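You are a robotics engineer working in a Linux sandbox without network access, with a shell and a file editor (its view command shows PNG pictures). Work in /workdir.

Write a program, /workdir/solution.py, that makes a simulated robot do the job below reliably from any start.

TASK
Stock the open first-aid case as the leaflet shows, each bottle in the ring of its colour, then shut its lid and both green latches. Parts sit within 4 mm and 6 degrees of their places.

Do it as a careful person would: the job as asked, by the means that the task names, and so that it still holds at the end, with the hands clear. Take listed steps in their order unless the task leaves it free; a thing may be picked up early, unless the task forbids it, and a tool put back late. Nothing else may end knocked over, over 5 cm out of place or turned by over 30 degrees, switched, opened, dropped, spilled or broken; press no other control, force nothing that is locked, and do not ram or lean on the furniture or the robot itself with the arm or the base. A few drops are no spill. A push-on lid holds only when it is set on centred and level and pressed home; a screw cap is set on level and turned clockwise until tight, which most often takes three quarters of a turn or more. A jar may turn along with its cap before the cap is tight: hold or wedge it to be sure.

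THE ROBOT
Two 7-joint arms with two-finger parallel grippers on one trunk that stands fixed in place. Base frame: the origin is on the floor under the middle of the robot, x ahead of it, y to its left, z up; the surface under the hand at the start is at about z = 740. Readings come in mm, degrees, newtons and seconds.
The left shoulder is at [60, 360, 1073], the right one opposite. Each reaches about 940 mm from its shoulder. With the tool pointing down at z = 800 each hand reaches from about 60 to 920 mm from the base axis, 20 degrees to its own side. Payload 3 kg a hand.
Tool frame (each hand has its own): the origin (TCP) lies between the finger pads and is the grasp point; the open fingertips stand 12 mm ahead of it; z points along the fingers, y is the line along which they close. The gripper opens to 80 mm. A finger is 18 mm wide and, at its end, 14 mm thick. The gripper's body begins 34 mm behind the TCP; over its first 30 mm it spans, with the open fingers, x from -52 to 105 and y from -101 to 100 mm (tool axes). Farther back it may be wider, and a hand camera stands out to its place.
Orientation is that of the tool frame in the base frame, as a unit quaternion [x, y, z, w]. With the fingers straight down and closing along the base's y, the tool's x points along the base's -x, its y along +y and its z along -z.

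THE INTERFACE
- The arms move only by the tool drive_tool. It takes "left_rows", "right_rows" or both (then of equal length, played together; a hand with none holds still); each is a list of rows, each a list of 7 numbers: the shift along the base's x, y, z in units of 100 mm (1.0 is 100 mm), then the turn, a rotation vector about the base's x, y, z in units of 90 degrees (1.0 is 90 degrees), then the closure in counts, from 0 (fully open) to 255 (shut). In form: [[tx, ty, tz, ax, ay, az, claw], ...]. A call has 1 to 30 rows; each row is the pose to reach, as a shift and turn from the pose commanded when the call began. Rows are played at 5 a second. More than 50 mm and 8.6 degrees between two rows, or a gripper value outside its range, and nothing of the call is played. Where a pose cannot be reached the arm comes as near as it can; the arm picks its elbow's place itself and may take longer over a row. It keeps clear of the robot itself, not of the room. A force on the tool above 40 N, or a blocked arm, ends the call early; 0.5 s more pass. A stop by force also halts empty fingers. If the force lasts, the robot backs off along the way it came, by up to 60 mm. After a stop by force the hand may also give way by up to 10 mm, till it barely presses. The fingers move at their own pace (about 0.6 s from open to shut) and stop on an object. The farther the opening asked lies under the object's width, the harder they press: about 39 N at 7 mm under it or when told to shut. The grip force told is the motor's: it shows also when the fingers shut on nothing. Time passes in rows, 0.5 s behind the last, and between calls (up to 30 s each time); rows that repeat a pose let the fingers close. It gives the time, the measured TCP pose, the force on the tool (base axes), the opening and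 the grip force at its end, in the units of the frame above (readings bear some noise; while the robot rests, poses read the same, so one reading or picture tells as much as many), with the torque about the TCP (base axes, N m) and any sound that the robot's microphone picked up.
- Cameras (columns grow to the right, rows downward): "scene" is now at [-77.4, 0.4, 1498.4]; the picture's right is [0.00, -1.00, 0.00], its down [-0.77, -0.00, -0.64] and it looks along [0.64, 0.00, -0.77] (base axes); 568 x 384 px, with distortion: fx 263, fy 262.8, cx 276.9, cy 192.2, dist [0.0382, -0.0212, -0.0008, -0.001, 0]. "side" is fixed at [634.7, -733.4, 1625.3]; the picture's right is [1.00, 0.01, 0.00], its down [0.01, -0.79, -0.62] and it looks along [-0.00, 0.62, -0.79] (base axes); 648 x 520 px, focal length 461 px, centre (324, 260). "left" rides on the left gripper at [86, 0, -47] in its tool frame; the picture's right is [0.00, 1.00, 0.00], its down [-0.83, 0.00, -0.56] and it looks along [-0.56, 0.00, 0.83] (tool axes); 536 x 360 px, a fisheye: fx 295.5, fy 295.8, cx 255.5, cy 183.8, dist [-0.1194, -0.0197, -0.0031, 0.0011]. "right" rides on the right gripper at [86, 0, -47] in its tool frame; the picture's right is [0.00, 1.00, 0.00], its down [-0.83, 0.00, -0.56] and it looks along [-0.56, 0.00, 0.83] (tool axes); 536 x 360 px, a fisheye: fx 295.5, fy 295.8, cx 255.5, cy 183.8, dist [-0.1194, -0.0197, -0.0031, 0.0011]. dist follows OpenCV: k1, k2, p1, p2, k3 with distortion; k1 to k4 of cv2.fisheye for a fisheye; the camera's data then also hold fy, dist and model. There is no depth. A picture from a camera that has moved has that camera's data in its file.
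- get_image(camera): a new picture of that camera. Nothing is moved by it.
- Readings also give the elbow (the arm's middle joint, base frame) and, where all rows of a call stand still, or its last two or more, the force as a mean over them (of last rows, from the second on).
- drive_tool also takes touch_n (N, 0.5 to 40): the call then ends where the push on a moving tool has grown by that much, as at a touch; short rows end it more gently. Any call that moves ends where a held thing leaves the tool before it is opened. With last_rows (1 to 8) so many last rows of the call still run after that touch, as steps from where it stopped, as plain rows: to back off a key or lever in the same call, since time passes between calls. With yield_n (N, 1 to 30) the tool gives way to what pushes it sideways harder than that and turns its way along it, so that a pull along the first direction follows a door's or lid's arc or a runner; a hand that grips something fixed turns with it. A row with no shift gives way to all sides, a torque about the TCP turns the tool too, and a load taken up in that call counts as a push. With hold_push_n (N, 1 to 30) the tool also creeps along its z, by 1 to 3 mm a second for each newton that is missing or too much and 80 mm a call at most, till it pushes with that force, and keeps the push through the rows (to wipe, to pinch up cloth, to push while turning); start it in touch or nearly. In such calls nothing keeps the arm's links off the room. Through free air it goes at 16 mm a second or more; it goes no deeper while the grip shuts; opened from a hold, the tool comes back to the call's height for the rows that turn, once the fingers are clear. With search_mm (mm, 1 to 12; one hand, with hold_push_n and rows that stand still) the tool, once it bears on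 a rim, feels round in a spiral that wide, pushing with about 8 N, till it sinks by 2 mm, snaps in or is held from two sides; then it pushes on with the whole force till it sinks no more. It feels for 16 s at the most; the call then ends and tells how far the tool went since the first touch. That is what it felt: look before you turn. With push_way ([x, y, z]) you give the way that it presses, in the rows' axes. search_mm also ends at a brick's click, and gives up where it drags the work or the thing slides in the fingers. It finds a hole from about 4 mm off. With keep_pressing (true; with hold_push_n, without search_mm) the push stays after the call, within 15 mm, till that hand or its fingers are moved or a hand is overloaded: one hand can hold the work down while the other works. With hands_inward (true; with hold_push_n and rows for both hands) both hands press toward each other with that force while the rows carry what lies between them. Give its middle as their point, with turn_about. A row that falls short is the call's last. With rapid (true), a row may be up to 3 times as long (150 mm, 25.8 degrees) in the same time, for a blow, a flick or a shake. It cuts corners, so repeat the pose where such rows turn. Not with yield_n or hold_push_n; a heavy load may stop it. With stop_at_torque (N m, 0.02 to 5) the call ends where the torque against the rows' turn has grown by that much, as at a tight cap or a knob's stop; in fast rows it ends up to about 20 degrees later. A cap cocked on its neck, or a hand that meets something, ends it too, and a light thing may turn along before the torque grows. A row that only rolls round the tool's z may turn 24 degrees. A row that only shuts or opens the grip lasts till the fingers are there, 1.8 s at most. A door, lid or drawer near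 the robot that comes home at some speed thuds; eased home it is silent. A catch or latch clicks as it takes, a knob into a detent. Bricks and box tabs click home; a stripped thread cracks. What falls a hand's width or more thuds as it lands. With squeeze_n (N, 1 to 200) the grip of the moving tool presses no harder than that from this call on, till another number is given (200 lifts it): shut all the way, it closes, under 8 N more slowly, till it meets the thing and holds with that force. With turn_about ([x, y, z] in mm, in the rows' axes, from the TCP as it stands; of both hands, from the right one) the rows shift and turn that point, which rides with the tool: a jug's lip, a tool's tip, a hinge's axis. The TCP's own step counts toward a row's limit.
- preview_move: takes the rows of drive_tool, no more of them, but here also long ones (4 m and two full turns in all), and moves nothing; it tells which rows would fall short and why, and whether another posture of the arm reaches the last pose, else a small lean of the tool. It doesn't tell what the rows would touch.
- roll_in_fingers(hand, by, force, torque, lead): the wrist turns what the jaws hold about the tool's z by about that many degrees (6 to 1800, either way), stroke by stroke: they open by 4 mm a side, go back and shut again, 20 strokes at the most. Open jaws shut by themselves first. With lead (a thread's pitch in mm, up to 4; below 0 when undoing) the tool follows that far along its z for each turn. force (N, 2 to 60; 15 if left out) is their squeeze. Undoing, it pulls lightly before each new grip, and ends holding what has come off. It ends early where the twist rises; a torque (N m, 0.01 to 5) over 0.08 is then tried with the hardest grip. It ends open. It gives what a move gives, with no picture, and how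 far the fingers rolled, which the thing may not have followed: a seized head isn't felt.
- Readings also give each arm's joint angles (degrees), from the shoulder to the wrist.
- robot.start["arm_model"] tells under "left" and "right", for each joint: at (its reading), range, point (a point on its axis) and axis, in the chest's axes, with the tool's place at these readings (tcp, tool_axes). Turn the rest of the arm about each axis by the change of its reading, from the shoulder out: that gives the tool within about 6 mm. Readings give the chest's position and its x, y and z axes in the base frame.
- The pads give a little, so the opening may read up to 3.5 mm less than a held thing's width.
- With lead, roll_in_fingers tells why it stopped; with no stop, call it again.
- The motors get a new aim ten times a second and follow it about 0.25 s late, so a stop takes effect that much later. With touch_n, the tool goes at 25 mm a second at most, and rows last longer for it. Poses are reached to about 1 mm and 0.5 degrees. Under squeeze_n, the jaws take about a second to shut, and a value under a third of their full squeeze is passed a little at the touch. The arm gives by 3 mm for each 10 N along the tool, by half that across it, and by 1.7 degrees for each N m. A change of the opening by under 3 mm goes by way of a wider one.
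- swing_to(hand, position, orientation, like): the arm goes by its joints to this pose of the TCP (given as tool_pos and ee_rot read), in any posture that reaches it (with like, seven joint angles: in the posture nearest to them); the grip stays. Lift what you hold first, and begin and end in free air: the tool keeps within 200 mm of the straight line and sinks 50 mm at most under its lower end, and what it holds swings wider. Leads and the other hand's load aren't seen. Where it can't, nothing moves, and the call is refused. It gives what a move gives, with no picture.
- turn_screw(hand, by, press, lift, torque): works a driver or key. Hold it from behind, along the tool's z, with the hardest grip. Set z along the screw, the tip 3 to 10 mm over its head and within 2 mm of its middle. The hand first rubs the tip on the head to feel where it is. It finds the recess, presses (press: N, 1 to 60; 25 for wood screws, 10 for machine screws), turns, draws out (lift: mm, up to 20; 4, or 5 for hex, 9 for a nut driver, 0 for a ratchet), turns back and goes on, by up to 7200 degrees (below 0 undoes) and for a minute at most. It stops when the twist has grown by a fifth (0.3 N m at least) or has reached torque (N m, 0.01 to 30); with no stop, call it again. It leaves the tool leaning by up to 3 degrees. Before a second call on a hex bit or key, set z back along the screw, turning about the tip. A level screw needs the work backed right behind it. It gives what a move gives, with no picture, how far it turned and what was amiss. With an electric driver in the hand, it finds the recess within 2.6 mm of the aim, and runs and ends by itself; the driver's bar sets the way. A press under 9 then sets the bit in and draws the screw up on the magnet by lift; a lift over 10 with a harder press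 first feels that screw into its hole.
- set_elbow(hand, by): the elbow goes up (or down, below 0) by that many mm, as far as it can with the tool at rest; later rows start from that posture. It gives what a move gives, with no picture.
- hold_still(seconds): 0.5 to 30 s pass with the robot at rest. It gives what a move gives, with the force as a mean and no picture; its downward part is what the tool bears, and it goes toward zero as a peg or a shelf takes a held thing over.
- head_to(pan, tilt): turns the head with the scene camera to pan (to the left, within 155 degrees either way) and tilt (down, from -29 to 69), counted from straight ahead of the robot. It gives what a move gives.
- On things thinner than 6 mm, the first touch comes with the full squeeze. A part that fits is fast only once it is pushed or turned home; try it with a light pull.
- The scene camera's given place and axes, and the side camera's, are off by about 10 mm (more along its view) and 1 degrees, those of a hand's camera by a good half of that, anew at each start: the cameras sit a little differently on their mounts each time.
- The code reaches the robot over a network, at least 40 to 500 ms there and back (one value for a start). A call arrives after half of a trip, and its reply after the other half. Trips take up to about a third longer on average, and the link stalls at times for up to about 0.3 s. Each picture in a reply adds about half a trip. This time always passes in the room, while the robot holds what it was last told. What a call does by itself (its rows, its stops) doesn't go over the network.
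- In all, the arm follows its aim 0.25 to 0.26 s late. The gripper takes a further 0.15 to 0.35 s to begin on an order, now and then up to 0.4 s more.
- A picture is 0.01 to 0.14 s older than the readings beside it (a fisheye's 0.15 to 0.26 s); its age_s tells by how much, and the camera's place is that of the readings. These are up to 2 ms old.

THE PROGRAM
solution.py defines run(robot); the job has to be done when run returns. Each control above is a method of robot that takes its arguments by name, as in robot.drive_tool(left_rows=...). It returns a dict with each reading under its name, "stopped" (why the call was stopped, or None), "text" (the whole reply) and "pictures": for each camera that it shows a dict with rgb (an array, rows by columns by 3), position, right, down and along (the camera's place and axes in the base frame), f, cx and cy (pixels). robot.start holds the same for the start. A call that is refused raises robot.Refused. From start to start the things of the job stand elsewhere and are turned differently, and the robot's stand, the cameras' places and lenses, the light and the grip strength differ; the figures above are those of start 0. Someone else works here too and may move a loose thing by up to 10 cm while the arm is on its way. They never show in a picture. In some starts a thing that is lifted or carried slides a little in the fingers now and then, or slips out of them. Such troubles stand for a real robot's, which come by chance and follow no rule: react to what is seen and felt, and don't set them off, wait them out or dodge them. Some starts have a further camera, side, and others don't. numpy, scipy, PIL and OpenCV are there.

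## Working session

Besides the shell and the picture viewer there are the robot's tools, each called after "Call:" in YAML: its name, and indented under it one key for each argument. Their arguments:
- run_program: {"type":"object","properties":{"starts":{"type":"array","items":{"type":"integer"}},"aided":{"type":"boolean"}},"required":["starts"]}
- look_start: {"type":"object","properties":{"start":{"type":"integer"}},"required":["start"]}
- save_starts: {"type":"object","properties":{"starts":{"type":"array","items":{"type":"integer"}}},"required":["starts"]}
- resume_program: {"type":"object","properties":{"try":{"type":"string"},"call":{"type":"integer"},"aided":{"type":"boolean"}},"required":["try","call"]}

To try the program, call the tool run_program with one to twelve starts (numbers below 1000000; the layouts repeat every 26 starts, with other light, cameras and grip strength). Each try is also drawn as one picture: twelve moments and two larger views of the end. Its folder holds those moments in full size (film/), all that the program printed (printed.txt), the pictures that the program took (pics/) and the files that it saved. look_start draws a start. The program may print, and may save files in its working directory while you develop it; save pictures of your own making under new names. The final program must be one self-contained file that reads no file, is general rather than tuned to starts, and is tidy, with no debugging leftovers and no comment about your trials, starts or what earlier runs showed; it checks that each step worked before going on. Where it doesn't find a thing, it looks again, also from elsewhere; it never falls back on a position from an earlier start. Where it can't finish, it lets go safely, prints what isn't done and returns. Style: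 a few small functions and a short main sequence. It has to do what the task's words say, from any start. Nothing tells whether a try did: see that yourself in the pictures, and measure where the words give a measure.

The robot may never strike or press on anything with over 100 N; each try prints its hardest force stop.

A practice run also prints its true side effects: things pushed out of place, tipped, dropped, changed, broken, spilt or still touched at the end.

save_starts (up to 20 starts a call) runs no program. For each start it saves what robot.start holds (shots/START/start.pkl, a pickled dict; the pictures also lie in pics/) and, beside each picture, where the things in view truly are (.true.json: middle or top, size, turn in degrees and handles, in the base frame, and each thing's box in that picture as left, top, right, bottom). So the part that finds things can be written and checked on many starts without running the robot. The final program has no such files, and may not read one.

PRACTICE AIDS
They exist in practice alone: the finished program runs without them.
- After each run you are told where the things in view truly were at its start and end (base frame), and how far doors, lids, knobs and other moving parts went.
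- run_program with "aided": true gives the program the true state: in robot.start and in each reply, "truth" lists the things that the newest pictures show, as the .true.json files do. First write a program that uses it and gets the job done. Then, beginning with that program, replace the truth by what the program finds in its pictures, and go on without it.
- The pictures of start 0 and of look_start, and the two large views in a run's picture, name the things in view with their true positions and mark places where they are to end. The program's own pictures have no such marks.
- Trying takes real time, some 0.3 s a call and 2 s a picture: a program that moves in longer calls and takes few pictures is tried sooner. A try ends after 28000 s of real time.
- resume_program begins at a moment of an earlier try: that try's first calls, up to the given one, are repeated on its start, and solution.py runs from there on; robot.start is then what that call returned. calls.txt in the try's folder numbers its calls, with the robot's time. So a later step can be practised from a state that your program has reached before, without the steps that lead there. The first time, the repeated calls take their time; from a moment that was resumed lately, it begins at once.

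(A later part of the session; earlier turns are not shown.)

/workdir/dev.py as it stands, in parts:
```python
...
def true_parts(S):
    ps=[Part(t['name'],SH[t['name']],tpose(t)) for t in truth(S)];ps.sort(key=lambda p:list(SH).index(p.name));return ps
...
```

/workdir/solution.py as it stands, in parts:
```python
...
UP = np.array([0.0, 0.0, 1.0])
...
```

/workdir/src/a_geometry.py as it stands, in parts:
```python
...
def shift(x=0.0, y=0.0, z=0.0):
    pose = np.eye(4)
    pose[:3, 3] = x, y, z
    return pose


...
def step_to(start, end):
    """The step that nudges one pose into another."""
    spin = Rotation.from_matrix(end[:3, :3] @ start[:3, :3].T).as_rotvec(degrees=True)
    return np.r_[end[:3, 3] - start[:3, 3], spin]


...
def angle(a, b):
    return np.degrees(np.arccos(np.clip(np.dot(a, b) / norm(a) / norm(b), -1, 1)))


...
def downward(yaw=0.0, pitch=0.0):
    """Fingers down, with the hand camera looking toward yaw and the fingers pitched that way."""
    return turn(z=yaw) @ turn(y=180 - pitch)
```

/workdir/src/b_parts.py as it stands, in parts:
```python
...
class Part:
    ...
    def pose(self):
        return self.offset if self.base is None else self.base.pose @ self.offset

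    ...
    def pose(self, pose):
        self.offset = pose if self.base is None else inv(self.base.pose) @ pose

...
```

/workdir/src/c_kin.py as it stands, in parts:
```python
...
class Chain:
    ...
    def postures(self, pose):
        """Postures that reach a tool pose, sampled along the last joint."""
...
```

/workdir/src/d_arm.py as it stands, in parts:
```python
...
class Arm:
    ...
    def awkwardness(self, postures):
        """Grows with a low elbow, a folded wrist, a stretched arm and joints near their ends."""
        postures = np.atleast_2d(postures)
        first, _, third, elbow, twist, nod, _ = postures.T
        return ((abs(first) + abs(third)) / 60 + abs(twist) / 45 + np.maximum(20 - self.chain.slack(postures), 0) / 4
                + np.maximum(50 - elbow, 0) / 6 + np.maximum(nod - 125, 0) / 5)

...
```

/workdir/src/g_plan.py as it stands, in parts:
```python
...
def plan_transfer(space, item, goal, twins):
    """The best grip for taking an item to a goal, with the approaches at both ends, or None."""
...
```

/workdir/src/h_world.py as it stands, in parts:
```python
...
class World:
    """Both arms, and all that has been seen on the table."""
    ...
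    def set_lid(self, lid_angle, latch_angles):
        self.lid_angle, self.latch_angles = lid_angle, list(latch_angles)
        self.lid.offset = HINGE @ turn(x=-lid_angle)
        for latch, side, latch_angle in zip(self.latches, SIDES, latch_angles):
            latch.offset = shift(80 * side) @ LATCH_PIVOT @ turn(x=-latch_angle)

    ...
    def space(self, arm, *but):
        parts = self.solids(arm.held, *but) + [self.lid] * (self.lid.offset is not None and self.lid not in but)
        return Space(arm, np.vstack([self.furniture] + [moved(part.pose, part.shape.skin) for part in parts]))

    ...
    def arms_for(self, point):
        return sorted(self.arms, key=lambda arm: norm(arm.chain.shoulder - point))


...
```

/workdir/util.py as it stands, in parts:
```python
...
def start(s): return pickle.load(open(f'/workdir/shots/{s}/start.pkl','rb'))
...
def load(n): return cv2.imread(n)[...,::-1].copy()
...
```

```bash
cd /workdir && cat src/e_view.py src/f_find.py
```

```text
# ---------------------------------------------------------------- measuring in pictures

def sample(image, pixels, way=cv2.INTER_LINEAR):
    """The image's values at an array of pixels."""
    flat = pixels.reshape(-1, 2).astype(np.float32)
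    grid = np.resize(flat, (len(flat) // 1000 + 1, 1000, 2)) if len(flat) else np.zeros((1, 1, 2), np.float32)
    values = cv2.remap(image, grid, None, way, borderMode=cv2.BORDER_REPLICATE)
    return values.reshape(-1, *image.shape[2:])[:len(flat)].reshape(*pixels.shape[:-1], *image.shape[2:])


class View:
    """A picture from a hand's camera."""

    def __init__(self, picture, arm):
        self.arm, self.rgb = arm, picture["rgb"].astype(np.float32)
        self.focal, self.centre = np.array([picture["f"], picture["fy"]]), np.array([picture["cx"], picture["cy"]])
        self.bulge = np.r_[1, picture["dist"]][::-1]
        axes = np.transpose([picture["right"], picture["down"], picture["along"]])
        self.tool = arm.pose.copy()
        self.tool[:3, :3] = Rotation.from_matrix(axes @ CAMERA[:3, :3].T).as_matrix()
        self.usable = np.zeros(self.rgb.shape[:2], np.float32)
        cv2.circle(self.usable[4:-4, 4:-4], (self.centre - 4).astype(int), 250, 1, -1)
        self.open = self.usable.copy()
        for box in np.r_[finger_boxes(arm.width), HAND_BOXES[:1]] + np.tile([-2.0, 2.0], 3):
            corners = self.project(moved(self.tool, list(product(*box.reshape(3, 2)))))
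            cv2.fillConvexPoly(self.open, cv2.convexHull(corners.astype(np.int32)), 0)

    @property
    def eye(self):
        return (self.tool @ self.arm.mount)[:3, 3]

    def project(self, points):
        local = moved(inv(self.tool @ self.arm.mount), points)
        aside = np.hypot(local[..., 0], local[..., 1]) + 1e-9
        slant = np.minimum(np.arctan2(aside, local[..., 2]), 1.35)
        return local[..., :2] * (slant * np.polyval(self.bulge, slant ** 2) / aside)[..., None] * self.focal + self.centre

    def sees(self, points, parts):
        seen = sample(self.open, self.project(points)) > 0.99
        for part in parts:
            seen[seen] = ~part.hides(self.eye, points[seen])
        return seen

    def edges(self, part, others):
        """The points of the part's edges that are in sight, and their directions, in the part's frame."""
        points, directions = part.shape.edges(moved(inv(part.pose), self.eye))
        seen = self.sees(moved(part.pose, points), [part, *others])
        return points[seen], directions[seen]

    def profiles(self, pose, edges, reach):
        """Reads the picture across a model's edges. Gives the model's points, how many pixels each moves across
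        its edge for a step along each axis, and for each half pixel the strength and place of an edge there."""
        points = moved(pose, edges[0])
        pixels = self.project(points)
        slopes = (self.project(points[:, None] + np.eye(3) * 0.01) - pixels[:, None]) / 0.01
        along = unit(np.einsum("ni,nij->nj", edges[1] @ pose[:3, :3].T, slopes))
        across = along[:, ::-1] * [1, -1]
        offsets = np.arange(-reach - 1, reach + 1.01, 0.5)
        strips = pixels[:, None] + across[:, None] * offsets[:, None] + np.multiply.outer([-1.2, 0, 1.2], along[:, None])
        colours = sample(self.rgb, strips, cv2.INTER_CUBIC).mean(0)
        steps = norm(colours[:, 2:] - colours[:, :-2], axis=2) / (colours[:, 1:-1].mean(2) + 30)
        before, here, after = steps[:, :-2], steps[:, 1:-1], steps[:, 2:]
        places = offsets[2:-2] + np.clip((after - before) / (2 * here - before - after + 1e-6), -1, 1) / 4
        peaks = np.where((here >= before) & (here > after), here, 0) * sample(self.usable, pixels)[:, None]
        return points, np.einsum("nij,nj->ni", slopes, across), peaks, places

    def match(self, pose, edges, reach):
        """Like profiles, but ends with the place of the likeliest edge for each point, and how sure that is."""
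        points, slopes, peaks, places = self.profiles(pose, edges, reach)
        best = np.arange(len(points)), (np.sqrt(peaks) * np.exp(-(places / reach) ** 2)).argmax(1)
        return points, slopes, places[best], sureness(peaks[best])


def sureness(strength):
    return strength ** 2 / (strength ** 2 + 0.07 ** 2)


def leverage(points, slopes, pivot):
    """How far edge points move in the picture for each component of a step about a pivot."""
    return np.c_[slopes, np.radians(np.cross(points - pivot, slopes))]


def robust_step(rows, misses, weights, scale, stiffness, rest):
    """The step that best cancels the misses, drawn toward rest by a stiffness matrix."""
    step = np.zeros(rows.shape[1])
    for _ in range(5):
        weighted = rows.T * (weights / (1 + ((misses - rows @ step) / scale) ** 2))
        step = np.linalg.solve(weighted @ rows + stiffness, weighted @ misses + stiffness @ rest)
    return step


FLAT = np.array([6, 6, 0.01, 0.005, 0.005, 4])


def scan(part, views, others, freedom):
    """Tries many steps of the part at once, and takes the one that brings most of its edges onto the pictures'."""
    steps = np.random.default_rng(0).uniform(-1, 1, (1200, 6)) * np.linspace(0, 1, 1200)[:, None] ** 0.2 @ freedom.T
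    votes = np.zeros(len(steps))
    for view in views:
        edges = view.edges(part, others)
        points, slopes, peaks, _ = view.profiles(part.pose, [row[::len(row) // 400 + 1] for row in edges], 24)
        if len(points):
            gains = cv2.GaussianBlur(np.pad(sureness(peaks), ((0, 0), (6, 6))), (9, 1), 1.6)
            columns = np.round(2 * leverage(points, slopes, part.middle) @ steps.T).astype(int) + gains.shape[1] // 2
            votes += np.take_along_axis(gains, columns.clip(0, gains.shape[1] - 1), 1).sum(0)
    part.nudge(steps[votes.argmax()])


def refine(part, views, others, freedom=FLAT, axes=np.eye(3), scans=(1, 0.4)):
    """Moves the part till its edges lie on those in the pictures. Freedom tells about how far it may shift
    along and turn round each of the axes. Gives the share of its edges that were found."""
    freedom, first = np.kron(np.eye(2), axes) * freedom, part.centred
    for share in scans:
        scan(part, views, others, freedom * share)
    edges = [view.edges(part, others) for view in views]
    for reach in (3, 2, 1.5, 1.5):
        points, slopes, misses, weights = map(np.concatenate, zip(
            *[view.match(part.pose, seen, reach) for view, seen in zip(views, edges)]))
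        part.nudge(robust_step(leverage(points, slopes, part.middle), misses, weights, reach / 3,
                               inv(freedom @ freedom.T), step_to(part.centred, first)))
    return (weights * (abs(misses) < 0.9)).sum() / (len(weights) + 5)


def pad_edges(outward=0.0):
    """Points on or beside the sharp edges of the open finger pads, and their directions, in the tool frame."""
    ends = np.array([[(8.6, 42, 10), (8.6, 48.5, 10)], [(8.6, 49.6, -4.5), (8.6, 49.5, 7)],
                     [(-8.6, 41, -5.3), (-8.6, 45.5, -5.45)]]) + np.array([[UP], [(0, 1, 0)], [-UP]]) * outward
    ends = np.r_[ends, ends * [1, -1, 1]]
    return np.vstack([np.linspace(*pair, 10) for pair in ends]), np.repeat(unit(ends[:, 1] - ends[:, 0]), 10, axis=0)


def find_pads(views):
    """Shifts the camera on its hand till the dark finger pads fall where its pictures show them."""
    view, light = views[0], np.log(np.mean([view.rgb for view in views], axis=(0, 3)) + 10)
    steps = np.array(list(product(spread(-14, 14, 0.8), spread(-14, 14, 0.8), spread(-28, 28, 2)))) @ CAMERA[:3, :3].T
    inside, outside = (sample(light, view.project(moved(view.tool, pad_edges(way)[0][::3] - steps[:, None])))
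                       for way in (-0.7, 0.7))
    view.arm.mount = shift(*steps[np.minimum(outside - inside, 0.6).sum(1).argmax()]) @ view.arm.mount


def calibrate(views, parts, reaches):
    """Finds how the cameras sit on their hands, together with the places of parts seen from many sides.
    Gives the share of the edges that were found."""
    arms = list(dict.fromkeys(view.arm for view in views))
    stiffness = np.diag(np.power(np.r_[np.tile((3, 3, 5, 0.3, 0.3, 0.3), len(arms)), np.tile(FLAT, len(parts))], -2.0))
    for reach in reaches:
        found = []
        for view in views:
            matches = [view.match(part.pose, view.edges(part, parts[:1]), reach) for part in parts]
            matches.append(view.match(view.tool, pad_edges(), 4))
            for index, (points, slopes, misses, weights) in enumerate(matches):
                rows = np.zeros((len(points), len(arms) + len(parts), 6))
                rows[:, arms.index(view.arm)] = -leverage(points, slopes, view.eye) @ np.kron(np.eye(2), view.tool[:3, :3])
                if index < len(parts):
                    rows[:, len(arms) + index] = leverage(points, slopes, parts[index].pose[:3, 3])
                found.append((rows.reshape(len(points), len(stiffness)), misses, weights))
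        rows, misses, weights = map(np.concatenate, zip(*found))
        steps = robust_step(rows, misses, weights, reach / 3, stiffness, np.zeros(len(stiffness))).reshape(-1, 6)
        for arm, step in zip(arms, steps):
            arm.mount = nudged(arm.mount, step)
        for part, step in zip(parts, steps[len(arms):]):
            part.pose = nudged(part.pose, step)
    return (weights * (abs(misses) < 0.9)).mean()


# ---------------------------------------------------------------- finding things

HUES = {                                      # logs of red / green, blue / green and brightness, and their spreads
    "wood": (0.24, -0.41, -0.5, 0.05, 0.07, 0.5), "white": (0.01, -0.01, -0.1, 0.05, 0.07, 0.5),
    "mint": (-0.085, -0.055, -0.3, 0.04, 0.05, 0.6), "green": (-0.6, -0.58, -1.0, 0.25, 0.13, 0.7),
    "teal": (-0.65, -0.02, -1.3, 0.22, 0.1, 0.6), "blue": (-0.3, 0.34, -0.6, 0.22, 0.14, 0.7),
    "yellow": (0.16, -1.2, -0.2, 0.07, 0.4, 0.6), "brown": (0.48, -0.5, -1.3, 0.12, 0.2, 0.45),
    "pink": (0.39, -0.15, -0.6, 0.07, 0.09, 0.6), "beige": (0.135, -0.2, 0.08, 0.03, 0.04, 0.18)}
WHITE_OVER_WOOD = np.array([1.55, 1.88, 2.78])
WORKTOP = np.array([(200, -720), (1080, 760)])
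CELL, LAYER = 4.0, 8.0


def table_grid(area, height=0.0, cell=CELL):
    x, y = np.meshgrid(*[np.arange(low, high, cell) for low, high in np.transpose(area)], indexing="ij")
    return np.dstack([x, y, np.full(x.shape, TABLE + height)])


def usual_colour(views, points, others):
    points = points.reshape(-1, 3)
    return np.median(np.vstack([sample(view.rgb, view.project(points[view.sees(points, others)])) for view in views]), axis=0)


def likeness(view, rgb):
    """How much pixels look like each of the named colours, from 0 to 1."""
    logs = np.log(rgb / view.arm.white + 0.04, dtype=np.float32)
    traits = logs[..., 0] - logs[..., 1], logs[..., 2] - logs[..., 1], logs.max(-1)
    odds = np.stack([(1 + sum(((trait - hue[index]) / hue[index + 3]) ** 2 for index, trait in enumerate(traits)) / 4) ** -4
                     for hue in HUES.values()], axis=-1)
    return odds / (odds.sum(-1, keepdims=True) + 0.002)


def agreement(part, views, others):
    """How well the pictures show the part's colours where they would be in sight, from 0 to 1."""
    shape, stride = part.shape, len(part.shape.skin) // 1500 + 1
    points, normals = moved(part.pose, shape.skin[::stride]), shape.normals[::stride] @ part.pose[:3, :3].T
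    expected = shape.colours[::stride, None] == np.array(list(HUES))
    alike, areas = np.zeros(len(HUES)), np.full(len(HUES), 1e-9)
    for view in views:
        facing = (unit(view.eye - points) * normals).sum(1) - 0.2
        seen = facing > 0
        seen[seen] = view.sees(points[seen], [part, *others])
        alike += facing[seen] @ (expected[seen] * likeness(view, sample(view.rgb, view.project(points[seen]))))
        areas += facing[seen] @ expected[seen]
    return np.exp(np.average(np.log(alike / areas + 0.01), weights=np.sqrt(areas)))


class ColourMap:
    """For each spot over an area of the table, how much the pictures agree that it has a colour."""

    def __init__(self, views, area, screens=()):
        self.views, self.area, self.layers = views, area, {}
        self.stacks = [(likeness(view, view.rgb) * 255).astype(np.uint8) for view in views]
        self.trusts = [view.open.copy() for view in views]
        for (view, trust), part in product(zip(views, self.trusts), screens):
            hull = cv2.convexHull(view.project(moved(part.pose, part.shape.rims[:, :3])).astype(np.int32))
            trust *= cv2.fillConvexPoly(np.ones_like(trust), hull, 0.03)

    def layer(self, colour, level):
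        if level not in self.layers:
            spots, total, whole = table_grid(self.area, level * LAYER), 0, 0.001
            for view, stack, trust in zip(self.views, self.stacks, self.trusts):
                pixels = view.project(spots)
                weight = sample(trust, pixels) * (400 / norm(spots - view.eye, axis=2).astype(np.float32)) ** 4
                total, whole = total + sample(stack, pixels) * weight[..., None], whole + weight
            self.layers[level] = dict(zip(HUES, np.moveaxis(total, 2, 0).copy() / whole / 255))
        return self.layers[level][colour]

    def share(self, colour, points):
        """For each spot, how much of a colour the points meet when they are shifted there."""
        cells = np.round(points / (CELL, CELL, LAYER)).astype(int)
        (rows, columns), rim = self.layer(colour, cells[0, 2]).shape, abs(cells[:, :2]).max()
        total = np.zeros((rows + 2 * rim, columns + 2 * rim), np.float32)
        for row, column, level in cells:
            total[rim - row:, rim - column:][:rows, :columns] += self.layer(colour, level)
        return total[rim:, rim:][:rows, :columns] / len(cells)

    def guesses(self, shape, lie, yaws, allowed, count):
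        """The likeliest poses of a shape that lies on the table in a given way: its colours
        should be where it is, and not round it."""
        points, chance = moved(lie, shape.skin), np.random.default_rng(0)
        upper = (shape.normals @ lie[2, :3] > -0.3) & (points[:, 2] > 1) & (shape.colours != "plain")
        colours, areas = np.unique(shape.colours[upper], return_counts=True)
        low, high = points[upper].min(0), points[upper].max(0)
        around = outline(*((high - low)[:2] / 2 + 12), 12, 12)[0] + (low + high)[:2] / 2
        spots = table_grid(self.area)
        scores = np.tile(allowed(spots).astype(np.float32), (len(yaws), 1, 1))
        for colour, weight in zip(colours, areas ** 0.5 / (areas ** 0.5).sum()):
            inside = chance.choice(points[upper & (shape.colours == colour)], 80)
            outside = np.c_[around, np.full(len(around), np.percentile(inside[:, 2], 70))]
            for score, yaw in zip(scores, yaws):
                contrast = self.share(colour, moved(turn(z=yaw), inside)) - 0.7 * self.share(colour, moved(turn(z=yaw), outside))
                score *= np.maximum(contrast, 0.01) ** weight
        poses = []
        for _ in range(count):
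            index, row, column = np.unravel_index(scores.argmax(), scores.shape)
            poses.append(shift(*spots[row, column]) @ turn(z=yaws[index]) @ lie)
            alike = abs((yaws - yaws[index] + 180) % 360 - 180) < 50
            scores[np.multiply.outer(alike, norm(spots - spots[row, column], axis=2) < 15 + (high - low)[:2].min() / 3)] = 0
        return poses


def nearest_views(views, point, others, count=4):
    """The pictures that show a point best."""
    return sorted(views, key=lambda view: norm(view.eye - point) + 1000 * (not view.sees(point[None], [])[0])
                  + 400 * (not view.sees(point[None], others)[0]))[:count]
```

```bash
cd /workdir && cat src/g_plan.py src/h_world.py; cat dev.py det.py
```

```text
# ---------------------------------------------------------------- planning moves

def tightness(room):
    return 12 / (np.maximum(room, 0) + 1)


def best_postures(space, pose):
    """The cost and posture of the easiest few clear ways to hold the tool at a pose."""
    postures = space.arm.chain.postures(pose)
    costs = space.arm.awkwardness(postures) + abs(postures - space.arm.posture).max(1) / 200
    easiest = np.argsort(costs)[:40]
    if not len(easiest):
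        return []
    rooms = space.link_room(postures[easiest])
    costs = costs[easiest] + tightness(rooms / 2)
    return [(costs[index], postures[easiest[index]]) for index in np.argsort(costs) if rooms[index] > 0][:5:2]


def lifts(space, posture):
    """Clear paths up from a posture, to several heights, with their lengths."""
    chain = space.arm.chain
    pose = chain.tool(posture)
    inward = unit((chain.shoulder - pose[:3, 3]) * [1, 1, 0])
    enough = min(space.room(posture[None], -99) - 1, 2)
    found = [(0, posture[None])]
    for height in (50, 110, 180, 260, 350):
        for back in (0, 50, 120) * bool(pose[2, 3] + height < TABLE + 560):
            path = chain.follow(posture, shift(*(UP * height + inward * back)) @ pose)
            if path is not None and space.room(path[::-2], enough) >= enough:
                found.append((height + back, path))
                break
    return found


def travel(space, posture):
    """Takes the arm to a posture by the lowest clear way: up, across by its joints, and down."""
    arm = space.arm
    ways = sorted(product(lifts(space, arm.posture), lifts(space, posture)), key=lambda way: way[0][0] + way[1][0])
    for enough, ((_, up), (_, down)) in product((AMPLE, 12, 5), ways):
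        sweep = abs(down[-1] - up[-1])
        if space.room(np.linspace(up[-1], down[-1], int(sweep @ [4, 3, 3, 3, 2, 2, 1] / 10) + 2), enough) >= enough:
            arm.move(*[arm.chain.tool(top) for top in up[1:][-1:]])
            for stop in np.linspace(up[-1], down[-1], int((sweep * [2, 2, 2, 2, 2, 2, 1]).max() / 140) + 2)[1:]:
                arm.swing(stop)
            arm.move(*[arm.chain.tool(end) for end in down[:-1][:1]])
            return
    raise Trouble("there is no clear way for the arm")


def go_to(space, poses):
    """Takes the tool to the first of some poses that it can get to."""
    for pose in poses:
        for _, posture in best_postures(space, pose)[:1]:
            if space.room(posture[None], 15) >= 15:
                return travel(space, posture)
    raise Trouble("the arm cannot get there")


class Approach:
    """A way into a tool pose: the posture to start from, and the shifts from the pose to pass, outermost first."""

    def __init__(self, cost=np.inf, posture=None, shifts=(), twin=None):
        self.cost, self.posture, self.shifts, self.twin = cost, posture, shifts, twin


def way_out(space, loaded, pose, posture, shifts):
    """The room on a way out of a pose, and the posture at its end. The load counts after the first leg."""
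    room = AMPLE
    for index, step in enumerate(shifts):
        path = space.arm.chain.follow(posture, shift(*step) @ pose)
        if path is None or room <= 0:
            return -1, None
        room, posture = min(room, (loaded if index else space).room(path[1:])), path[-1]
    above = (loaded.hand_room(shift(*(shifts[-1] + UP * height)) @ pose) for height in range(40, 280, 45))
    return min(room, *above) if room > 0 else room, posture


def best_approach(space, loaded, options, exits, bound):
    """The cheapest approach to any of some options, each a cost, a tool pose and the twin it is for."""
    best = Approach(bound)
    starts = [(cost + effort, pose, twin, posture) for cost, pose, twin in options
              for effort, posture in best_postures(space, pose)]
    for cost, pose, twin, posture in sorted(starts, key=lambda start: start[0])[:18]:
        for detour, shifts in exits(pose):
            if cost + detour + 1.5 < best.cost:
                room, end = way_out(space, loaded, pose, posture, shifts)
                if room > 0 and cost + detour + tightness(room) < best.cost:
                    best = Approach(cost + detour + tightness(room), end, shifts[::-1], twin)
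    return best


def within_reach(arm, pose):
    return pose[2, 2] < -0.6 and abs(pose[2, 1]) < 0.13 and len(arm.chain.postures(pose)) > 0


def pick_opening(item):
    return min(item.width + 16, 80)


def plan_pick(space, item, grip, bound):
    def exits(pose):
        aside = [turn(z=yaw)[:3, 0] * far + UP * 50 for far in (70, 130) for yaw in range(0, 360, 45)]
        return [(0, [UP * 75]), (1, [UP * 28, UP * 28 - pose[:3, 2] * 70]), *[(3, [UP * 28, step]) for step in aside]]

    empty = space.with_hand(pick_opening(item))
    loaded = space.with_hand(item.width, moved(inv(grip), item.shape.skin[::3]))
    poses = [(item.pose @ twin @ grip, twin) for twin in item.twins]
    rooms = [(empty.hand_room(pose), pose, twin) for pose, twin in poses if within_reach(space.arm, pose)]
    return best_approach(empty, loaded, [(tightness(room), *rest) for room, *rest in rooms if room > 0.5], exits, bound)


RELEASE = 3.4


def release_height(space, item, pose):
    """How far above a tool pose the fingers first have room to let go, and that room; None if too high."""
    empty = space.with_hand(item.width + RELEASE)
    if empty.hand_room(shift(z=item.drop) @ pose) > 0.4:
        for height in range(0, item.drop + 1, 2):
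            room = empty.hand_room(shift(z=height) @ pose)
            if room > 0.4:
                return height, room
    return None


def plan_place(space, item, grip, goal, twins, bound):
    def exits(pose):
        return [(0, [UP * max(TABLE + 140 - moved(pose, loaded.load)[:, 2].min(), 60)])]

    loaded = space.with_hand(item.width, moved(inv(grip), item.shape.skin[::3]))
    options = []
    for twin in twins:
        pose = goal @ twin @ grip
        release = within_reach(space.arm, pose) and release_height(space, item, pose)
        if release:
            options.append((release[0] / 4 + tightness(release[1]) / 3, shift(z=release[0]) @ pose, twin))
    return best_approach(space.with_hand(item.width + RELEASE), loaded, options, exits, bound)


def plan_transfer(space, item, goal, twins):
    """The best grip for taking an item to a goal, with the approaches at both ends, or None."""
    best, bound = None, 70.0
    for cost, grip in item.grips:
        skin = moved(inv(grip), item.shape.skin)
        if cost + 7 > bound:
            break
        if min(box_distance(space.body, skin), box_distance(finger_boxes(pick_opening(item)), skin)) > 2:
            pick = plan_pick(space, item, grip, bound - cost - 3)
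            place = pick.shifts and plan_place(space, item, grip, goal, twins, bound - cost - pick.cost)
            if place and place.shifts:
                best, bound = (grip, pick, place), cost + pick.cost + place.cost - 1
    return best


# ---------------------------------------------------------------- knowing where things are

HINGE, LATCH_PIVOT = shift(0, 90, 75), shift(0, -180.7, 17.8)
TABLE_LOOKS = [(450, -360, 0, 85), (800, -360, 0, 68), (830, -70, 20, 57), (640, -400, -80, 75)]


class World:
    """Both arms, and all that has been seen on the table."""

    def __init__(self, robot):
        self.arms = left, right = Arm(robot, "left"), Arm(robot, "right")
        left.other, right.other = right, left
        self.case, self.rack = Part("case", CASE), Part("rack", RACK)
        self.lid = Part("lid", LID, base=self.case)
        self.latches = [Part("latch", LATCH, base=self.lid) for _ in SIDES]
        self.items = stock_list(self.case)
        self.furniture = np.zeros((0, 3))
        self.worktop = np.ones(table_grid(WORKTOP).shape[:2], np.uint8)
        self.lid_angle, self.latch_angles = None, None

    def set_lid(self, lid_angle, latch_angles):
        self.lid_angle, self.latch_angles = lid_angle, list(latch_angles)
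        self.lid.offset = HINGE @ turn(x=-lid_angle)
        for latch, side, latch_angle in zip(self.latches, SIDES, latch_angles):
            latch.offset = shift(80 * side) @ LATCH_PIVOT @ turn(x=-latch_angle)

    def solids(self, *but):
        """The parts that hide what is behind them."""
        parts = [self.case, self.rack, *self.latches, *[item for item in self.items if not item.lost]]
        return [part for part in parts if part.offset is not None and part not in but]

    def space(self, arm, *but):
        parts = self.solids(arm.held, *but) + [self.lid] * (self.lid.offset is not None and self.lid not in but)
        return Space(arm, np.vstack([self.furniture] + [moved(part.pose, part.shape.skin) for part in parts]))

    def on_table(self, spots):
        return sample(self.worktop, ((spots[..., :2] - WORKTOP[0]) / CELL)[..., ::-1], cv2.INTER_NEAREST) > 0

    def arms_for(self, point):
        return sorted(self.arms, key=lambda arm: norm(arm.chain.shoulder - point))


def park(world, arm):
    pose = shift(330, -380 * arm.mirror, 1230) @ downward()
    if norm(step_to(arm.pose, pose)) > 20:
        go_to(world.space(arm), [pose])


def looks_at(world, arm, sights):
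    """Pictures from those of some sights that the arm can get to; each is a point, a yaw, a dip and a distance."""
    views = []
    park(world, arm.other)
    for target, yaw, dip, distance in sights:
        poses = [arm.looking(np.array(target), yaw + aside, dip - flatter, distance + back) for aside, back, flatter
                 in product((0, 25, -25), (0, 70, 150), (0, 12, 24))]
        try:
            go_to(world.space(arm), poses)
            views.append(arm.look())
        except Trouble:
            continue
    return views


def rating(part, views, others, freedom=FLAT, axes=np.eye(3)):
    """Fits a part to the pictures, and tells how well its edges and colours agree with them."""
    return refine(part, views, others, freedom, axes) * agreement(part, views, others)


def greenness(views, points):
    """How green the pictures are at each row of points."""
    total, count = 0, 1e-6
    for view in views:
        pixels = view.project(points)
        red, green, blue = np.moveaxis(sample(view.rgb, pixels) / view.arm.white + 0.04, -1, 0)
        seen = sample(view.open, pixels)
        total, count = total + (np.clip(np.log(green / np.maximum(red, blue)), 0, 0.3) * seen).sum(-1), count + seen.sum(-1)
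    return total / count / 0.3


def find_lid(world, views):
    """Reads the angles of the lid and its latches off their green, and tells how much of it there was."""
    lids, flaps = np.arange(0, 125.0), np.arange(0, 106.0, 3)
    flap = np.array(list(product((-18, 0, 18), [0], spread(-38, -2, 6))))
    flap = np.array([[moved(shift(80 * side) @ LATCH_PIVOT @ turn(x=-by), flap) for by in flaps] for side in SIDES])
    poses = [world.case.pose @ HINGE @ turn(x=-by) for by in lids]
    rims = greenness(views, np.array([moved(pose, LID_RIM.rims[::3, :3]) for pose in poses]))
    latches = greenness(views, np.array([moved(pose, flap) for pose in poses]))
    scores = 2 * rims + latches.max(2).mean(1)
    world.set_lid(lids[scores.argmax()], [np.median(flaps[row >= row.max() * 0.97]) for row in latches[scores.argmax()]])
    return scores.max()


def find_case(world, views):
    """Finds the case anywhere on the table. Its lid tells its back from its front."""
    case, found = world.case, []
    for case.pose in ColourMap(views, WORKTOP).guesses(CASE, np.eye(4), np.arange(0, 180, 4), world.on_table, 4):
        share = refine(case, views, [], FLAT * 2.5)
        for case.pose in [case.pose @ twin for twin in TWO_WAYS]:
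            found.append((share * find_lid(world, views), case.pose))
    score, case.pose = max(found, key=lambda guess: guess[0])
    find_lid(world, views)
    return score


def case_sights(world, arm):
    return [(world.case.middle, yaw * arm.mirror, dip, 400) for yaw, dip in ((-70, 80), (10, 62), (100, 70))]


def meet_the_case(world):
    """Finds the case, and calibrates the hands' cameras on it. Gives the pictures taken."""
    views = []
    for arm in world.arms:
        arm.move(shift(z=max(TABLE + 440 - arm.pose[2, 3], 0)) @ arm.pose)
    for x, yaw in ((540, 55), (600, 0), (450, 100)):
        for arm in world.arms:
            views += looks_at(world, arm, [((x, 30, TABLE), yaw * arm.mirror, 64, 590)])
            own = [view for view in views if view.arm is arm]
            arm.white = usual_colour(own, table_grid([(300, -500), (900, 500)], cell=15), []) * WHITE_OVER_WOOD
            find_pads(own)
        if find_case(world, views) > 0.2:
            break
    else:
        raise Trouble("the case is nowhere to be seen")
    for arm in world.arms[::-1]:
        views += looks_at(world, arm, case_sights(world, arm) + table_sights(arm))
        own = [view for view in views if view.arm is arm]
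        floor = moved(world.case.pose, table_grid([(-110, -55), (110, 55)], 3 - TABLE, 8))
        arm.white = usual_colour(own, floor, [world.case, world.lid])
        find_pads(own)
    refine(world.case, views, [], FLAT * 1.5)
    if calibrate(views, [world.case], (8, 6, 5, 4, 3, 3, 2, 2, 1.5, 1.5)) < 0.35:
        raise Trouble("the cameras could not be calibrated")
    find_lid(world, views)
    return views


def table_sights(arm, aside=0):
    return [((x, y * arm.mirror, TABLE), (yaw + aside) * arm.mirror, dip, 420 / np.sin(np.radians(dip)))
            for x, y, yaw, dip in TABLE_LOOKS]


def candidates(world, colours, shape, lies, is_round):
    """The ratings and poses of the places where a shape may lie, best first."""
    found, others = [], [world.case, *world.latches]
    for lie in lies:
        yaws = np.zeros(1) if is_round and abs(lie[2, 2]) > 0.5 else np.arange(0, 360, 6)
        freedom = FLAT * np.r_[0.8 + abs(lie[:2, :3]) @ shape.size / 70, 1, 1, 1, 1.2 if len(yaws) > 1 else 0.001]
        for pose in colours.guesses(shape, lie, yaws, world.on_table, 6):
            part = Part("guess", shape, pose)
            views = nearest_views(colours.views, part.middle, others + [world.lid])
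            found.append((rating(part, views, others, freedom, (pose @ inv(lie))[:3, :3]), part.pose))
    return sorted(found, key=lambda guess: -guess[0])


def is_taken(world, shape, pose):
    """Whether something else is known to be where a shape would be."""
    points = moved(pose, shape.skin[::7])
    return any((part.shape.distance(moved(inv(part.pose), points)) < 3).mean() > 0.3 for part in world.solids())


def find_items(world, colours, items, upright, enough):
    """Seeks lost items in a colour map, large ones first."""
    for item in sorted(items, key=lambda item: -norm(item.shape.size)):
        for score, pose in candidates(world, colours, item.shape, item.lies[:1 if upright else None], item.round):
            if score > enough and not is_taken(world, item.shape, pose):
                item.base, item.pose, item.lost, item.score = None, pose, False, score
                break


def find_rack(world, colours, enough):
    score, pose = candidates(world, colours, FULL_RACK, ONE_WAY, False)[0]
    if score > enough:
        world.rack.pose = pose
        for divider, side in zip(world.items, SIDES):
            divider.pose, divider.lost, divider.score = pose @ shift(0, 25 * side, 6), False, score


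def blobs(mask, width, way=cv2.MORPH_OPEN):
    return cv2.morphologyEx(mask.astype(np.uint8), way, np.ones((int(width / CELL) | 1,) * 2), borderType=cv2.BORDER_REPLICATE)


def map_worktop(world, colours):
    wood = blobs(colours.layer("wood", 0) > 0.25, 16)
    edge = max(cv2.findContours(blobs(wood, 300, cv2.MORPH_CLOSE), cv2.RETR_EXTERNAL, cv2.CHAIN_APPROX_SIMPLE)[0], key=cv2.contourArea)
    world.worktop = cv2.fillPoly(np.zeros_like(wood), [edge], 1)


def map_furniture(world, colours):
    """Takes the table's far and left ends for walls, and all else on it that is neither wood nor known for heaps."""
    spots = table_grid(WORKTOP)
    far, left = spots[world.worktop > 0].max(0)[:2]
    left = np.median([row[inside > 0, 1].max() for row, inside in zip(spots, world.worktop) if inside.any()])
    heights = spread(TABLE, TABLE + 800, 16)
    walls = [*product([far], spread(WORKTOP[0, 1], left, 16), heights[:30]), *product(spread(0, far, 16), [left], heights)]
    strange = (colours.layer("wood", 0) < 0.1) & (spots[..., 0] > 240) & (spots[..., 0] < far) & (spots[..., 1] < left)
    known = np.vstack([moved(part.pose, part.shape.skin) for part in world.solids() + [world.lid]])
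    strange = blobs(strange & (cKDTree(known[:, :2]).query(spots[..., :2], distance_upper_bound=16)[0] > 15), 24)
    tops = np.clip(cv2.distanceTransform(strange, cv2.DIST_L2, 3) * CELL * 2, 46, 300)
    heaps = (spots + tops[..., None] * UP)[::2, ::2][strange[::2, ::2] > 0]
    world.furniture = np.vstack([walls, heaps, heaps - UP * 15, heaps - UP * 30])


def take_stock(world, views):
    """Finds everything on the table."""
    colours = ColourMap(views, WORKTOP, [world.case, world.lid])
    map_worktop(world, colours)
    find_rack(world, colours, 0.2)
    find_items(world, colours, world.items[2:], True, 0.15)
    map_furniture(world, colours)


import os;os.environ["OMP_NUM_THREADS"]=os.environ["OPENBLAS_NUM_THREADS"]="1"
import sys,time,types
from util import *
np.set_printoptions(suppress=True,precision=2,linewidth=200)
for f in sorted(glob.glob('/workdir/src/*.py')): exec(compile(open(f).read(),f,'exec'))
class FakeArm:
    def __init__(s,side): s.side=side;s.mount=CAMERA.copy();s.width=80;s.wood=None
def views_of(S,arms=None):
    P=pickle.load(open(f'/workdir/data/{S}.pkl','rb'));arms=arms or {h:FakeArm(h) for h in('left','right')};V=[]
    for c in P:
        if c['side'] in arms:
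            A=arms[c['side']];A.pose=c['tool'];v=View(c,A);v.tag=c['tag'];V.append(v)
    return V,arms
def tpose(t):
    T=shift(*t['centre'][:2],t['foot_top_z'][0])@turn(z=t['yaw'])
    if 'case' in t['name']: T=T@shift(y=-2.5)
    if 'gauze' in t['name']: T=shift(*t['centre'])@turn(z=t['yaw'])@turn(x=90)
    return T
def draw(v,parts,k=2,others=None,crop=False,gain=1.3):
    im=np.clip(up(v.rgb,k)*gain,0,255).astype(np.uint8);U=[]
    for p in parts:
        u=v.project(moved(p.pose,v.edges(p,[o for o in (others or parts) if o is not p])[0]));U.append(u)
        for q in u: cv2.circle(im,tuple(np.round((q+.5)*k-.5).astype(int)),0 if k<3 else 1,(255,0,0),-1)
    if crop:
        u=np.vstack(U)
        if not len(u): return im[:10,:10]
        lo=np.maximum(u.min(0)*k-20,0).astype(int);hi=(u.max(0)*k+20).astype(int);im=im[lo[1]:hi[1],lo[0]:hi[0]]
    return im[::-1,::-1].copy()
SH={'first-aid case':CASE,'low divider':Shape(block('green',0,0,(0,42),79,1.5)),'tall divider':Shape(block('green',0,0,(0,68),79,1.5)),
 'chest syrup carton':CARTON,'blue wipes pack':WIPES,'spirit bottle':bottle_shape('white',21.5,116),'lotion bottle':bottle_shape('yellow',21.5,98),
 'saline bottle':bottle_shape('blue',16.5,96),'iodine bottle':bottle_shape('brown',16.5,88),'bottle carrier':CARRIER,'sleeved gauze bandage':GAUZE,
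 'pink strapping roll':roll_shape('pink'),'blue strapping roll':roll_shape('blue')}
def true_parts(S):
    ps=[Part(t['name'],SH[t['name']],tpose(t)) for t in truth(S)];ps.sort(key=lambda p:list(SH).index(p.name));return ps
def world(S,f='cal2.pkl'):
    cal=pickle.load(open('/workdir/'+f,'rb'))[S];V,arms=views_of(S)
    for h in arms: arms[h].mount=cal[0][h]
    return V,arms,[Part(n,SH[n],T) for n,T in cal[1]]
def avg_ortho(items,plane,val,r1,r2,k=4,title=''):
    cs=[dict(rgb=v.rgb,v=v,T=T) for v,T in items]
    return ortho(cs,lambda c,Q:c['v'].project(moved(c['T'],Q)),(np.eye(3),np.zeros(3)),plane,val,r1,r2,k,title=title)
def close7():
    _,arms,ps=world(7);V=[]
    for c in pickle.load(open('/workdir/runs/006_start7/pics.pkl','rb')):
        if c['side'] in arms: A=arms[c['side']];A.pose=shift(*c['p']);V.append(View(c,A))
    return V,arms,ps
def zoom(v,p,others=(),size=260,marks=True,gain=1.4):
    u=v.project(moved(p.pose,p.shape.rims[:,:3]));c=(u.min(0)+u.max(0))/2;k=size/(np.ptp(u,axis=0).max()*1.25)
    im=cv2.warpAffine(v.rgb,np.array([[k,0,size/2-k*c[0]],[0,k,size/2-k*c[1]]]),(size,size),flags=cv2.INTER_CUBIC);im=(im*gain).clip(0,255).astype(np.uint8)
    if marks:
        for q in v.project(moved(p.pose,v.edges(p,others)[0])): cv2.circle(im,tuple(np.round((q-c)*k+size/2).astype(int)),1,(255,0,0) if 'pink' not in p.name else (0,255,0),-1)
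    return im[::-1,::-1].copy()
from dev import *
KEY={'syrup':'syrup','wipes':'wipes','gauze':'gauze','blue roll':'blue strap','pink roll':'pink strap'}
out={}
for S in eval(sys.argv[1]):
    t0=time.time();w=World(types.SimpleNamespace(start=start(S)));V,arms=views_of(S,{a.side:a for a in w.arms});ps=true_parts(S)
    first=[]
    for a in w.arms:
        own=[v for v in V if v.arm is a and v.tag=='case'][1:2];first+=own;find_pads(own);a.white=usual_colour(own,table_grid([(300,-500),(900,500)],cell=15),[])*WHITE_OVER_WOOD
    sc=find_case(w,first);e0=step_to(ps[0].pose,w.case.pose)[[0,1,5]]
    for a in w.arms:
        own=[v for v in V if v.arm is a];a.white=usual_colour(own,moved(w.case.pose,table_grid([(-110,-55),(110,55)],3-TABLE,8)),[w.case,w.lid]);find_pads(own)
    refine(w.case,V,[],FLAT*1.5);c=calibrate(V,[w.case],(8,6,5,4,3,3,2,2,1.5,1.5));find_lid(w,V);take_stock(w,V);bad=[]
    for it in w.items:
        k=next((v for n,v in KEY.items() if n in it.name),it.name)
        if it.lost: bad.append(it.name+' lost');continue
        d=min([norm(p.middle-it.middle) for p in ps if k in p.name],default=0)
        if d>3 or it.score<.3: bad.append(f'{it.name} d{d:.0f} s{it.score:.2f}')
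    print(S,f'{sc:.2f}',e0.round(),f'{c:.2f}',w.lid_angle,*w.latch_angles,round(time.time()-t0),bad,flush=True)
    out[S]=dict(case=w.case.pose,rack=w.rack.pose,lid=(w.lid_angle,w.latch_angles),items=[i.offset for i in w.items],furniture=w.furniture,worktop=w.worktop,mounts=[a.mount for a in w.arms],whites=[a.white for a in w.arms])
pickle.dump(out,open(f'det{sys.argv[2]}.pkl','wb'))
```

View /workdir/start0/pics/000_side.png

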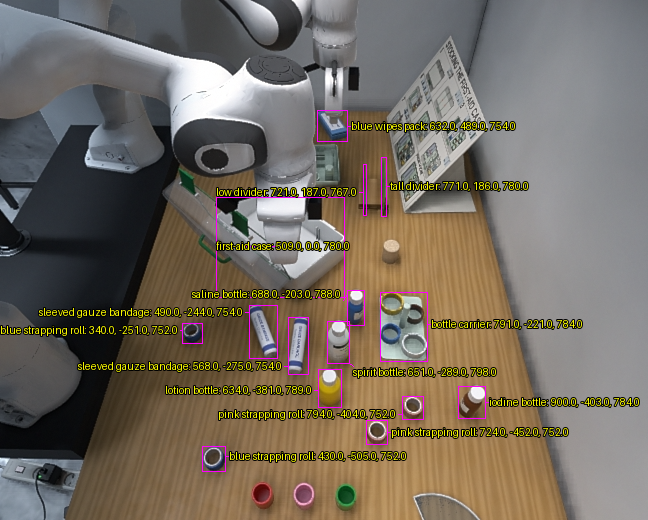

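View /workdir/start0/pics/000_scene.png

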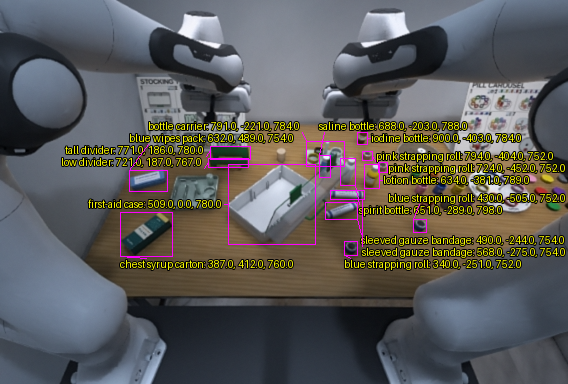

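```bash
cd /workdir && cat util.py; cat lid_x.py; ls v | head -100; cat shots/0/pics/*side*.true.json | head -80
```

```text
import json,glob,os,pickle,numpy as np,cv2
def truth(s):
    out={}
    for f in glob.glob(f'/workdir/shots/{s}/pics/*.true.json'):
        d=json.load(open(f))
        for t in d['things']:
            out[(t['name'],tuple(t.get('centre',[])))]=t
    return list(out.values())
def start(s): return pickle.load(open(f'/workdir/shots/{s}/start.pkl','rb'))
def save(n,im): cv2.imwrite(n,np.ascontiguousarray(im[...,::-1]) if im.ndim==3 else im)
def load(n): return cv2.imread(n)[...,::-1].copy()
def tile(ims,c):
    h=max(i.shape[0] for i in ims);w=max(i.shape[1] for i in ims)
    r=(len(ims)+c-1)//c
    o=np.zeros((r*h,c*w,3),np.uint8)
    for k,i in enumerate(ims):
        if i.ndim==2: i=np.dstack([i]*3)
        o[k//c*h:k//c*h+i.shape[0],k%c*w:k%c*w+i.shape[1]]=i
    return o
def up(im,k): return cv2.resize(im,None,fx=k,fy=k,interpolation=cv2.INTER_CUBIC)
def lab(c,t,k=1):
    im=c['rgb'][::-1,::-1].copy()
    if k!=1: im=up(im,k)
    cv2.putText(im,str(t),(5,25),0,.8,(255,255,0),2);return im
def ortho(c,proj,T,plane,val,r1,r2,k=5,grid=10,gain=None,title=''):
    """rectified view on a plane of the frame T=(R,t); plane 'z': axes x,y; 'y': x,z; 'x': y,z"""
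    a=np.arange(r1[0],r1[1],1/k);b=np.arange(r2[1],r2[0],-1/k);A,B=np.meshgrid(a,b);V=np.full_like(A,val)
    Q=np.dstack({'z':(A,B,V),'y':(A,V,B),'x':(V,A,B)}[plane])@T[0].T+T[1]
    cs=c if isinstance(c,list) else [c];acc=[]
    for c in cs:
        u=proj(c,Q).astype(np.float32);acc.append(cv2.remap(c['rgb'],u[...,0],u[...,1],cv2.INTER_CUBIC).astype(np.float32))
    im=np.mean(acc,0);lo,hi=np.percentile(im,[.5,99.7]);im=np.clip((im-lo*.8)*250/(hi-lo*.8+1),0,255).astype(np.uint8)
    ov=im.copy()
    xs=range(int(np.ceil(r1[0]/grid))*grid,int(r1[1]),grid);ys=range(int(np.ceil(r2[0]/grid))*grid,int(r2[1]),grid)
    for v in xs: x=int(round((v-r1[0])*k));ov[:,x:x+1]=(255,0,0)
    for v in ys: y=int(round((r2[1]-v)*k));ov[y:y+1]=(255,0,0)
    im=cv2.addWeighted(im,.75,ov,.25,0);st=1 if grid*k>=40 else 2
    for v in xs[::st]: cv2.putText(im,str(v),(int((v-r1[0])*k)+1,12),0,.4,(255,255,0),1)
    for v in ys[::st]: cv2.putText(im,str(v),(1,int((r2[1]-v)*k)-2),0,.4,(255,255,0),1)
    cv2.putText(im,title,(30,30),0,.6,(0,255,255),2)
    return im


import pickle
np.set_printoptions(suppress=True,precision=1)
def run(robot):
    L,R=Arm(robot,'left'),Arm(robot,'right');L.other,R.other=R,L;pics=[]
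    t=[t for t in robot.start['truth'] if 'case' in t['name']][0]
    C=shift(*t['centre'][:2],TABLE)@turn(z=t['yaw'])@shift(y=-2.5)
    def go(A,T):
        Q=A.chain.postures(T)
        if not len(Q): print('none',T[:3,3]);return False
        q=Q[np.argmin(A.awkwardness(Q)+abs(Q-A.posture).max(1)/100)];q0=A.posture;n=int(abs(q-q0).max()/120)+1
        for k in range(1,n+1): A.swing(q0+(q-q0)*k/n)
    def shot(A,tag):
        A.rest();c=robot.get_image(camera=A.side)['pictures'][A.side];c.update(tag=tag,side=A.side,tool=A.pose,q=A.posture);pics.append(c)
    def log(tag,s): print(tag,s and s[:20],moved(inv(C),R.pose[:3,3]),C[:3,:3].T@R.force,R.width,[l for l in R.text.split('\n') if 'hear' in l])
    for A in (L,R): A.drive(shift(z=1180-A.pose[2,3])@A.pose)
    go(L,shift(330,400,1230)@downward(0))
    go(L,L.looking(moved(C,(0,-20,130)),t['yaw']+15,30,430))
    R.jaws(62)
    at=lambda th:C@shift(*moved(shift(0,90,75)@turn(x=-th),(-80,-180.7-16,15)))@downward(-90,-15)@shift(z=-3)
    go(R,shift(z=130)@at(104))
    log('over',R.drive(at(104),pace=10,touch_n=4));shot(R,'r')
    R.jaws(0,squeeze_n=6);log('grip',None)
    shot(L,'0')
    for th in (80,56,32,8,0):
        log(th,R.drive(*[at(a) for a in np.arange(th+20,th-1,-4)[-2 if th==0 else 0:]],pace=7,rest=1));shot(L,th)
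    R.jaws(60);R.drive(shift(z=60)@R.pose);R.jaws(0,squeeze_n=200)
    for x in (-80,80):
        tip=lambda y,z:C@shift(x,y,z)@downward(-90,-25)@shift(-9,0,-12)
        R.drive(tip(-118,140))
        log('a',R.drive(tip(-118,100),tip(-116,78),tip(-106,62),pace=4,touch_n=5));shot(L,'a')
        for y in range(-100,-87,2):
            log(y,R.drive(tip(y,58),pace=3,rest=3))
        shot(L,'b')
        R.drive(tip(-118,60),tip(-118,140))
    shot(L,'end')
    pickle.dump(pics,open('pics.pkl','wb'))
a.png
b.png
t.png
{"time_s": 0.0, "things": [{"name": "first-aid case", "centre": [509.0, 0.0, 780.0], "size": [277.0, 182.0, 80.0], "yaw": 138.0, "tilt": 0, "foot_top_z": [740.0, 820.0], "box": [216, 197, 344, 297]}, {"name": "low divider", "centre": [721.0, 187.0, 767.0], "size": [158.0, 3.0, 42.0], "yaw": -92.0, "tilt": 0, "foot_top_z": [746.0, 788.0], "box": [363, 164, 366, 215]}, {"name": "tall divider", "centre": [771.0, 186.0, 780.0], "size": [158.0, 3.0, 68.0], "yaw": -92.0, "tilt": 0, "foot_top_z": [746.0, 814.0], "box": [381, 157, 386, 216]}, {"name": "chest syrup carton", "centre": [387.0, 412.0, 760.0], "size": [52.0, 142.0, 40.0], "yaw": 52.0, "tilt": 0, "foot_top_z": [740.0, 780.0]}, {"name": "blue wipes pack", "centre": [632.0, 489.0, 754.0], "size": [52.0, 122.0, 29.0], "yaw": -157.0, "tilt": 0, "foot_top_z": [740.0, 769.0], "box": [317, 110, 347, 141]}, {"name": "spirit bottle", "centre": [651.0, -289.0, 798.0], "size": [43.0, 43.0, 116.0], "yaw": 60.0, "tilt": 0, "foot_top_z": [740.0, 856.0], "box": [327, 321, 349, 363]}, {"name": "lotion bottle", "centre": [634.0, -381.0, 789.0], "size": [43.0, 43.0, 98.0], "yaw": -168.0, "tilt": 0, "foot_top_z": [740.0, 838.0], "box": [318, 369, 341, 407]}, {"name": "saline bottle", "centre": [688.0, -203.0, 788.0], "size": [33.0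, 33.0, 96.0], "yaw": 80.0, "tilt": 0, "foot_top_z": [740.0, 836.0], "box": [347, 290, 364, 325]}, {"name": "iodine bottle", "centre": [900.0, -403.0, 784.0], "size": [33.0, 33.0, 88.0], "yaw": -116.0, "tilt": 0, "foot_top_z": [740.0, 828.0], "box": [458, 386, 485, 418]}, {"name": "bottle carrier", "centre": [791.0, -221.0, 784.0], "size": [94.0, 158.0, 88.0], "yaw": 178.0, "tilt": 0, "foot_top_z": [740.0, 828.0], "box": [380, 292, 427, 361]}, {"name": "sleeved gauze bandage", "centre": [490.0, -244.0, 754.0], "size": [28.0, 28.0, 122.0], "yaw": -157.0, "tilt": 90, "foot_top_z": [739.0, 769.0], "box": [249, 305, 277, 358]}, {"name": "sleeved gauze bandage", "centre": [568.0, -275.0, 754.0], "size": [28.0, 28.0, 122.0], "yaw": 176.0, "tilt": 90, "foot_top_z": [739.0, 769.0], "box": [288, 317, 308, 374]}, {"name": "pink strapping roll", "centre": [794.0, -404.0, 752.0], "size": [36.0, 36.0, 25.0], "yaw": -74.0, "tilt": 0, "foot_top_z": [740.0, 765.0], "box": [402, 396, 423, 419]}, {"name": "pink strapping roll", "centre": [724.0, -452.0, 752.0], "size": [36.0, 36.0, 25.0], "yaw": -52.0, "tilt": 0, "foot_top_z": [740.0, 765.0], "box": [366, 420, 387, 444]}, {"name": "blue strapping roll", "centre": [430.0, -505.0, 752.0], "size": [36.0, 36.0, 25.0], "yaw": 118.0, "tilt": 0, "foot_top_z": [740.0, 765.0], "box": [202, 446, 225, 471]}, {"name": "blue strapping roll", "centre": [340.0, -251.0, 752.0], "size": [36.0, 36.0, 25.0], "yaw": 149.0, "tilt": 0, "foot_top_z": [740.0, 765.0], "box": [182, 323, 202, 343]}]}
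```

```bash
cd /workdir && cat > feas.py <<'EOF'
from dev import *
D={**pickle.load(open('deta.pkl','rb')),**pickle.load(open('detb.pkl','rb'))}
def make(S):
    d=D[S];w=World(types.SimpleNamespace(start=start(S)));ps=true_parts(S)
    w.case.pose=ps[0].pose if norm(step_to(ps[0].pose,d['case']))>5 else d['case'];w.set_lid(105,(66,66));w.furniture=d['furniture'];w.worktop=d['worktop']
    if d['rack'] is not None: w.rack.pose=d['rack']
    for it,p in zip(w.items,d['items']):
        if p is None:
            p=[q.pose for q in ps if q.name==it.name]
            if not p: print(S,'no',it.name);continue
            p=p[0]
        it.pose=p;it.lost=False
    for a,m,wh in zip(w.arms,d['mounts'],d['whites']):
        a.mount=m;a.white=wh;T=shift(330,-380*a.mirror,1230)@downward();Q=a.chain.postures(T);a.posture=Q[a.awkwardness(Q).argmin()];a.pose=a.aim=T
    return w
if __name__=='__main__':
  for S in eval(sys.argv[1]):
    w=make(S);t0=time.time();out=[]
    for it in w.items:
        goal=it.host.pose@it.seat;r=None
        if not it.lost:
            for k,a in enumerate(w.arms_for(it.middle)):
                r=plan_transfer(w.space(a,it),it,goal,it.twins)
                if r: break
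        out.append(f"{it.name[:3]}:"+(f"{a.side[0]}{'!'*k}{r[1].cost+r[2].cost:.0f}/{angle((it.pose@r[1].twin@r[0])[:3,2],-UP):.0f}" if r else 'XXXX'))
        it.base=it.host;it.offset=it.seat;it.lost=False
    print(S,round(time.time()-t0),' '.join(out),flush=True)
EOF
(python feas.py 'range(0,13)' > fa.txt 2>&1 & python feas.py 'range(13,26)' > fb.txt 2>&1; wait); cat fa.txt fb.txt
```

```text
Still running in the background as job /tmp/bash_jobs.1000/17f00b0e7077 (pid 3135).
```

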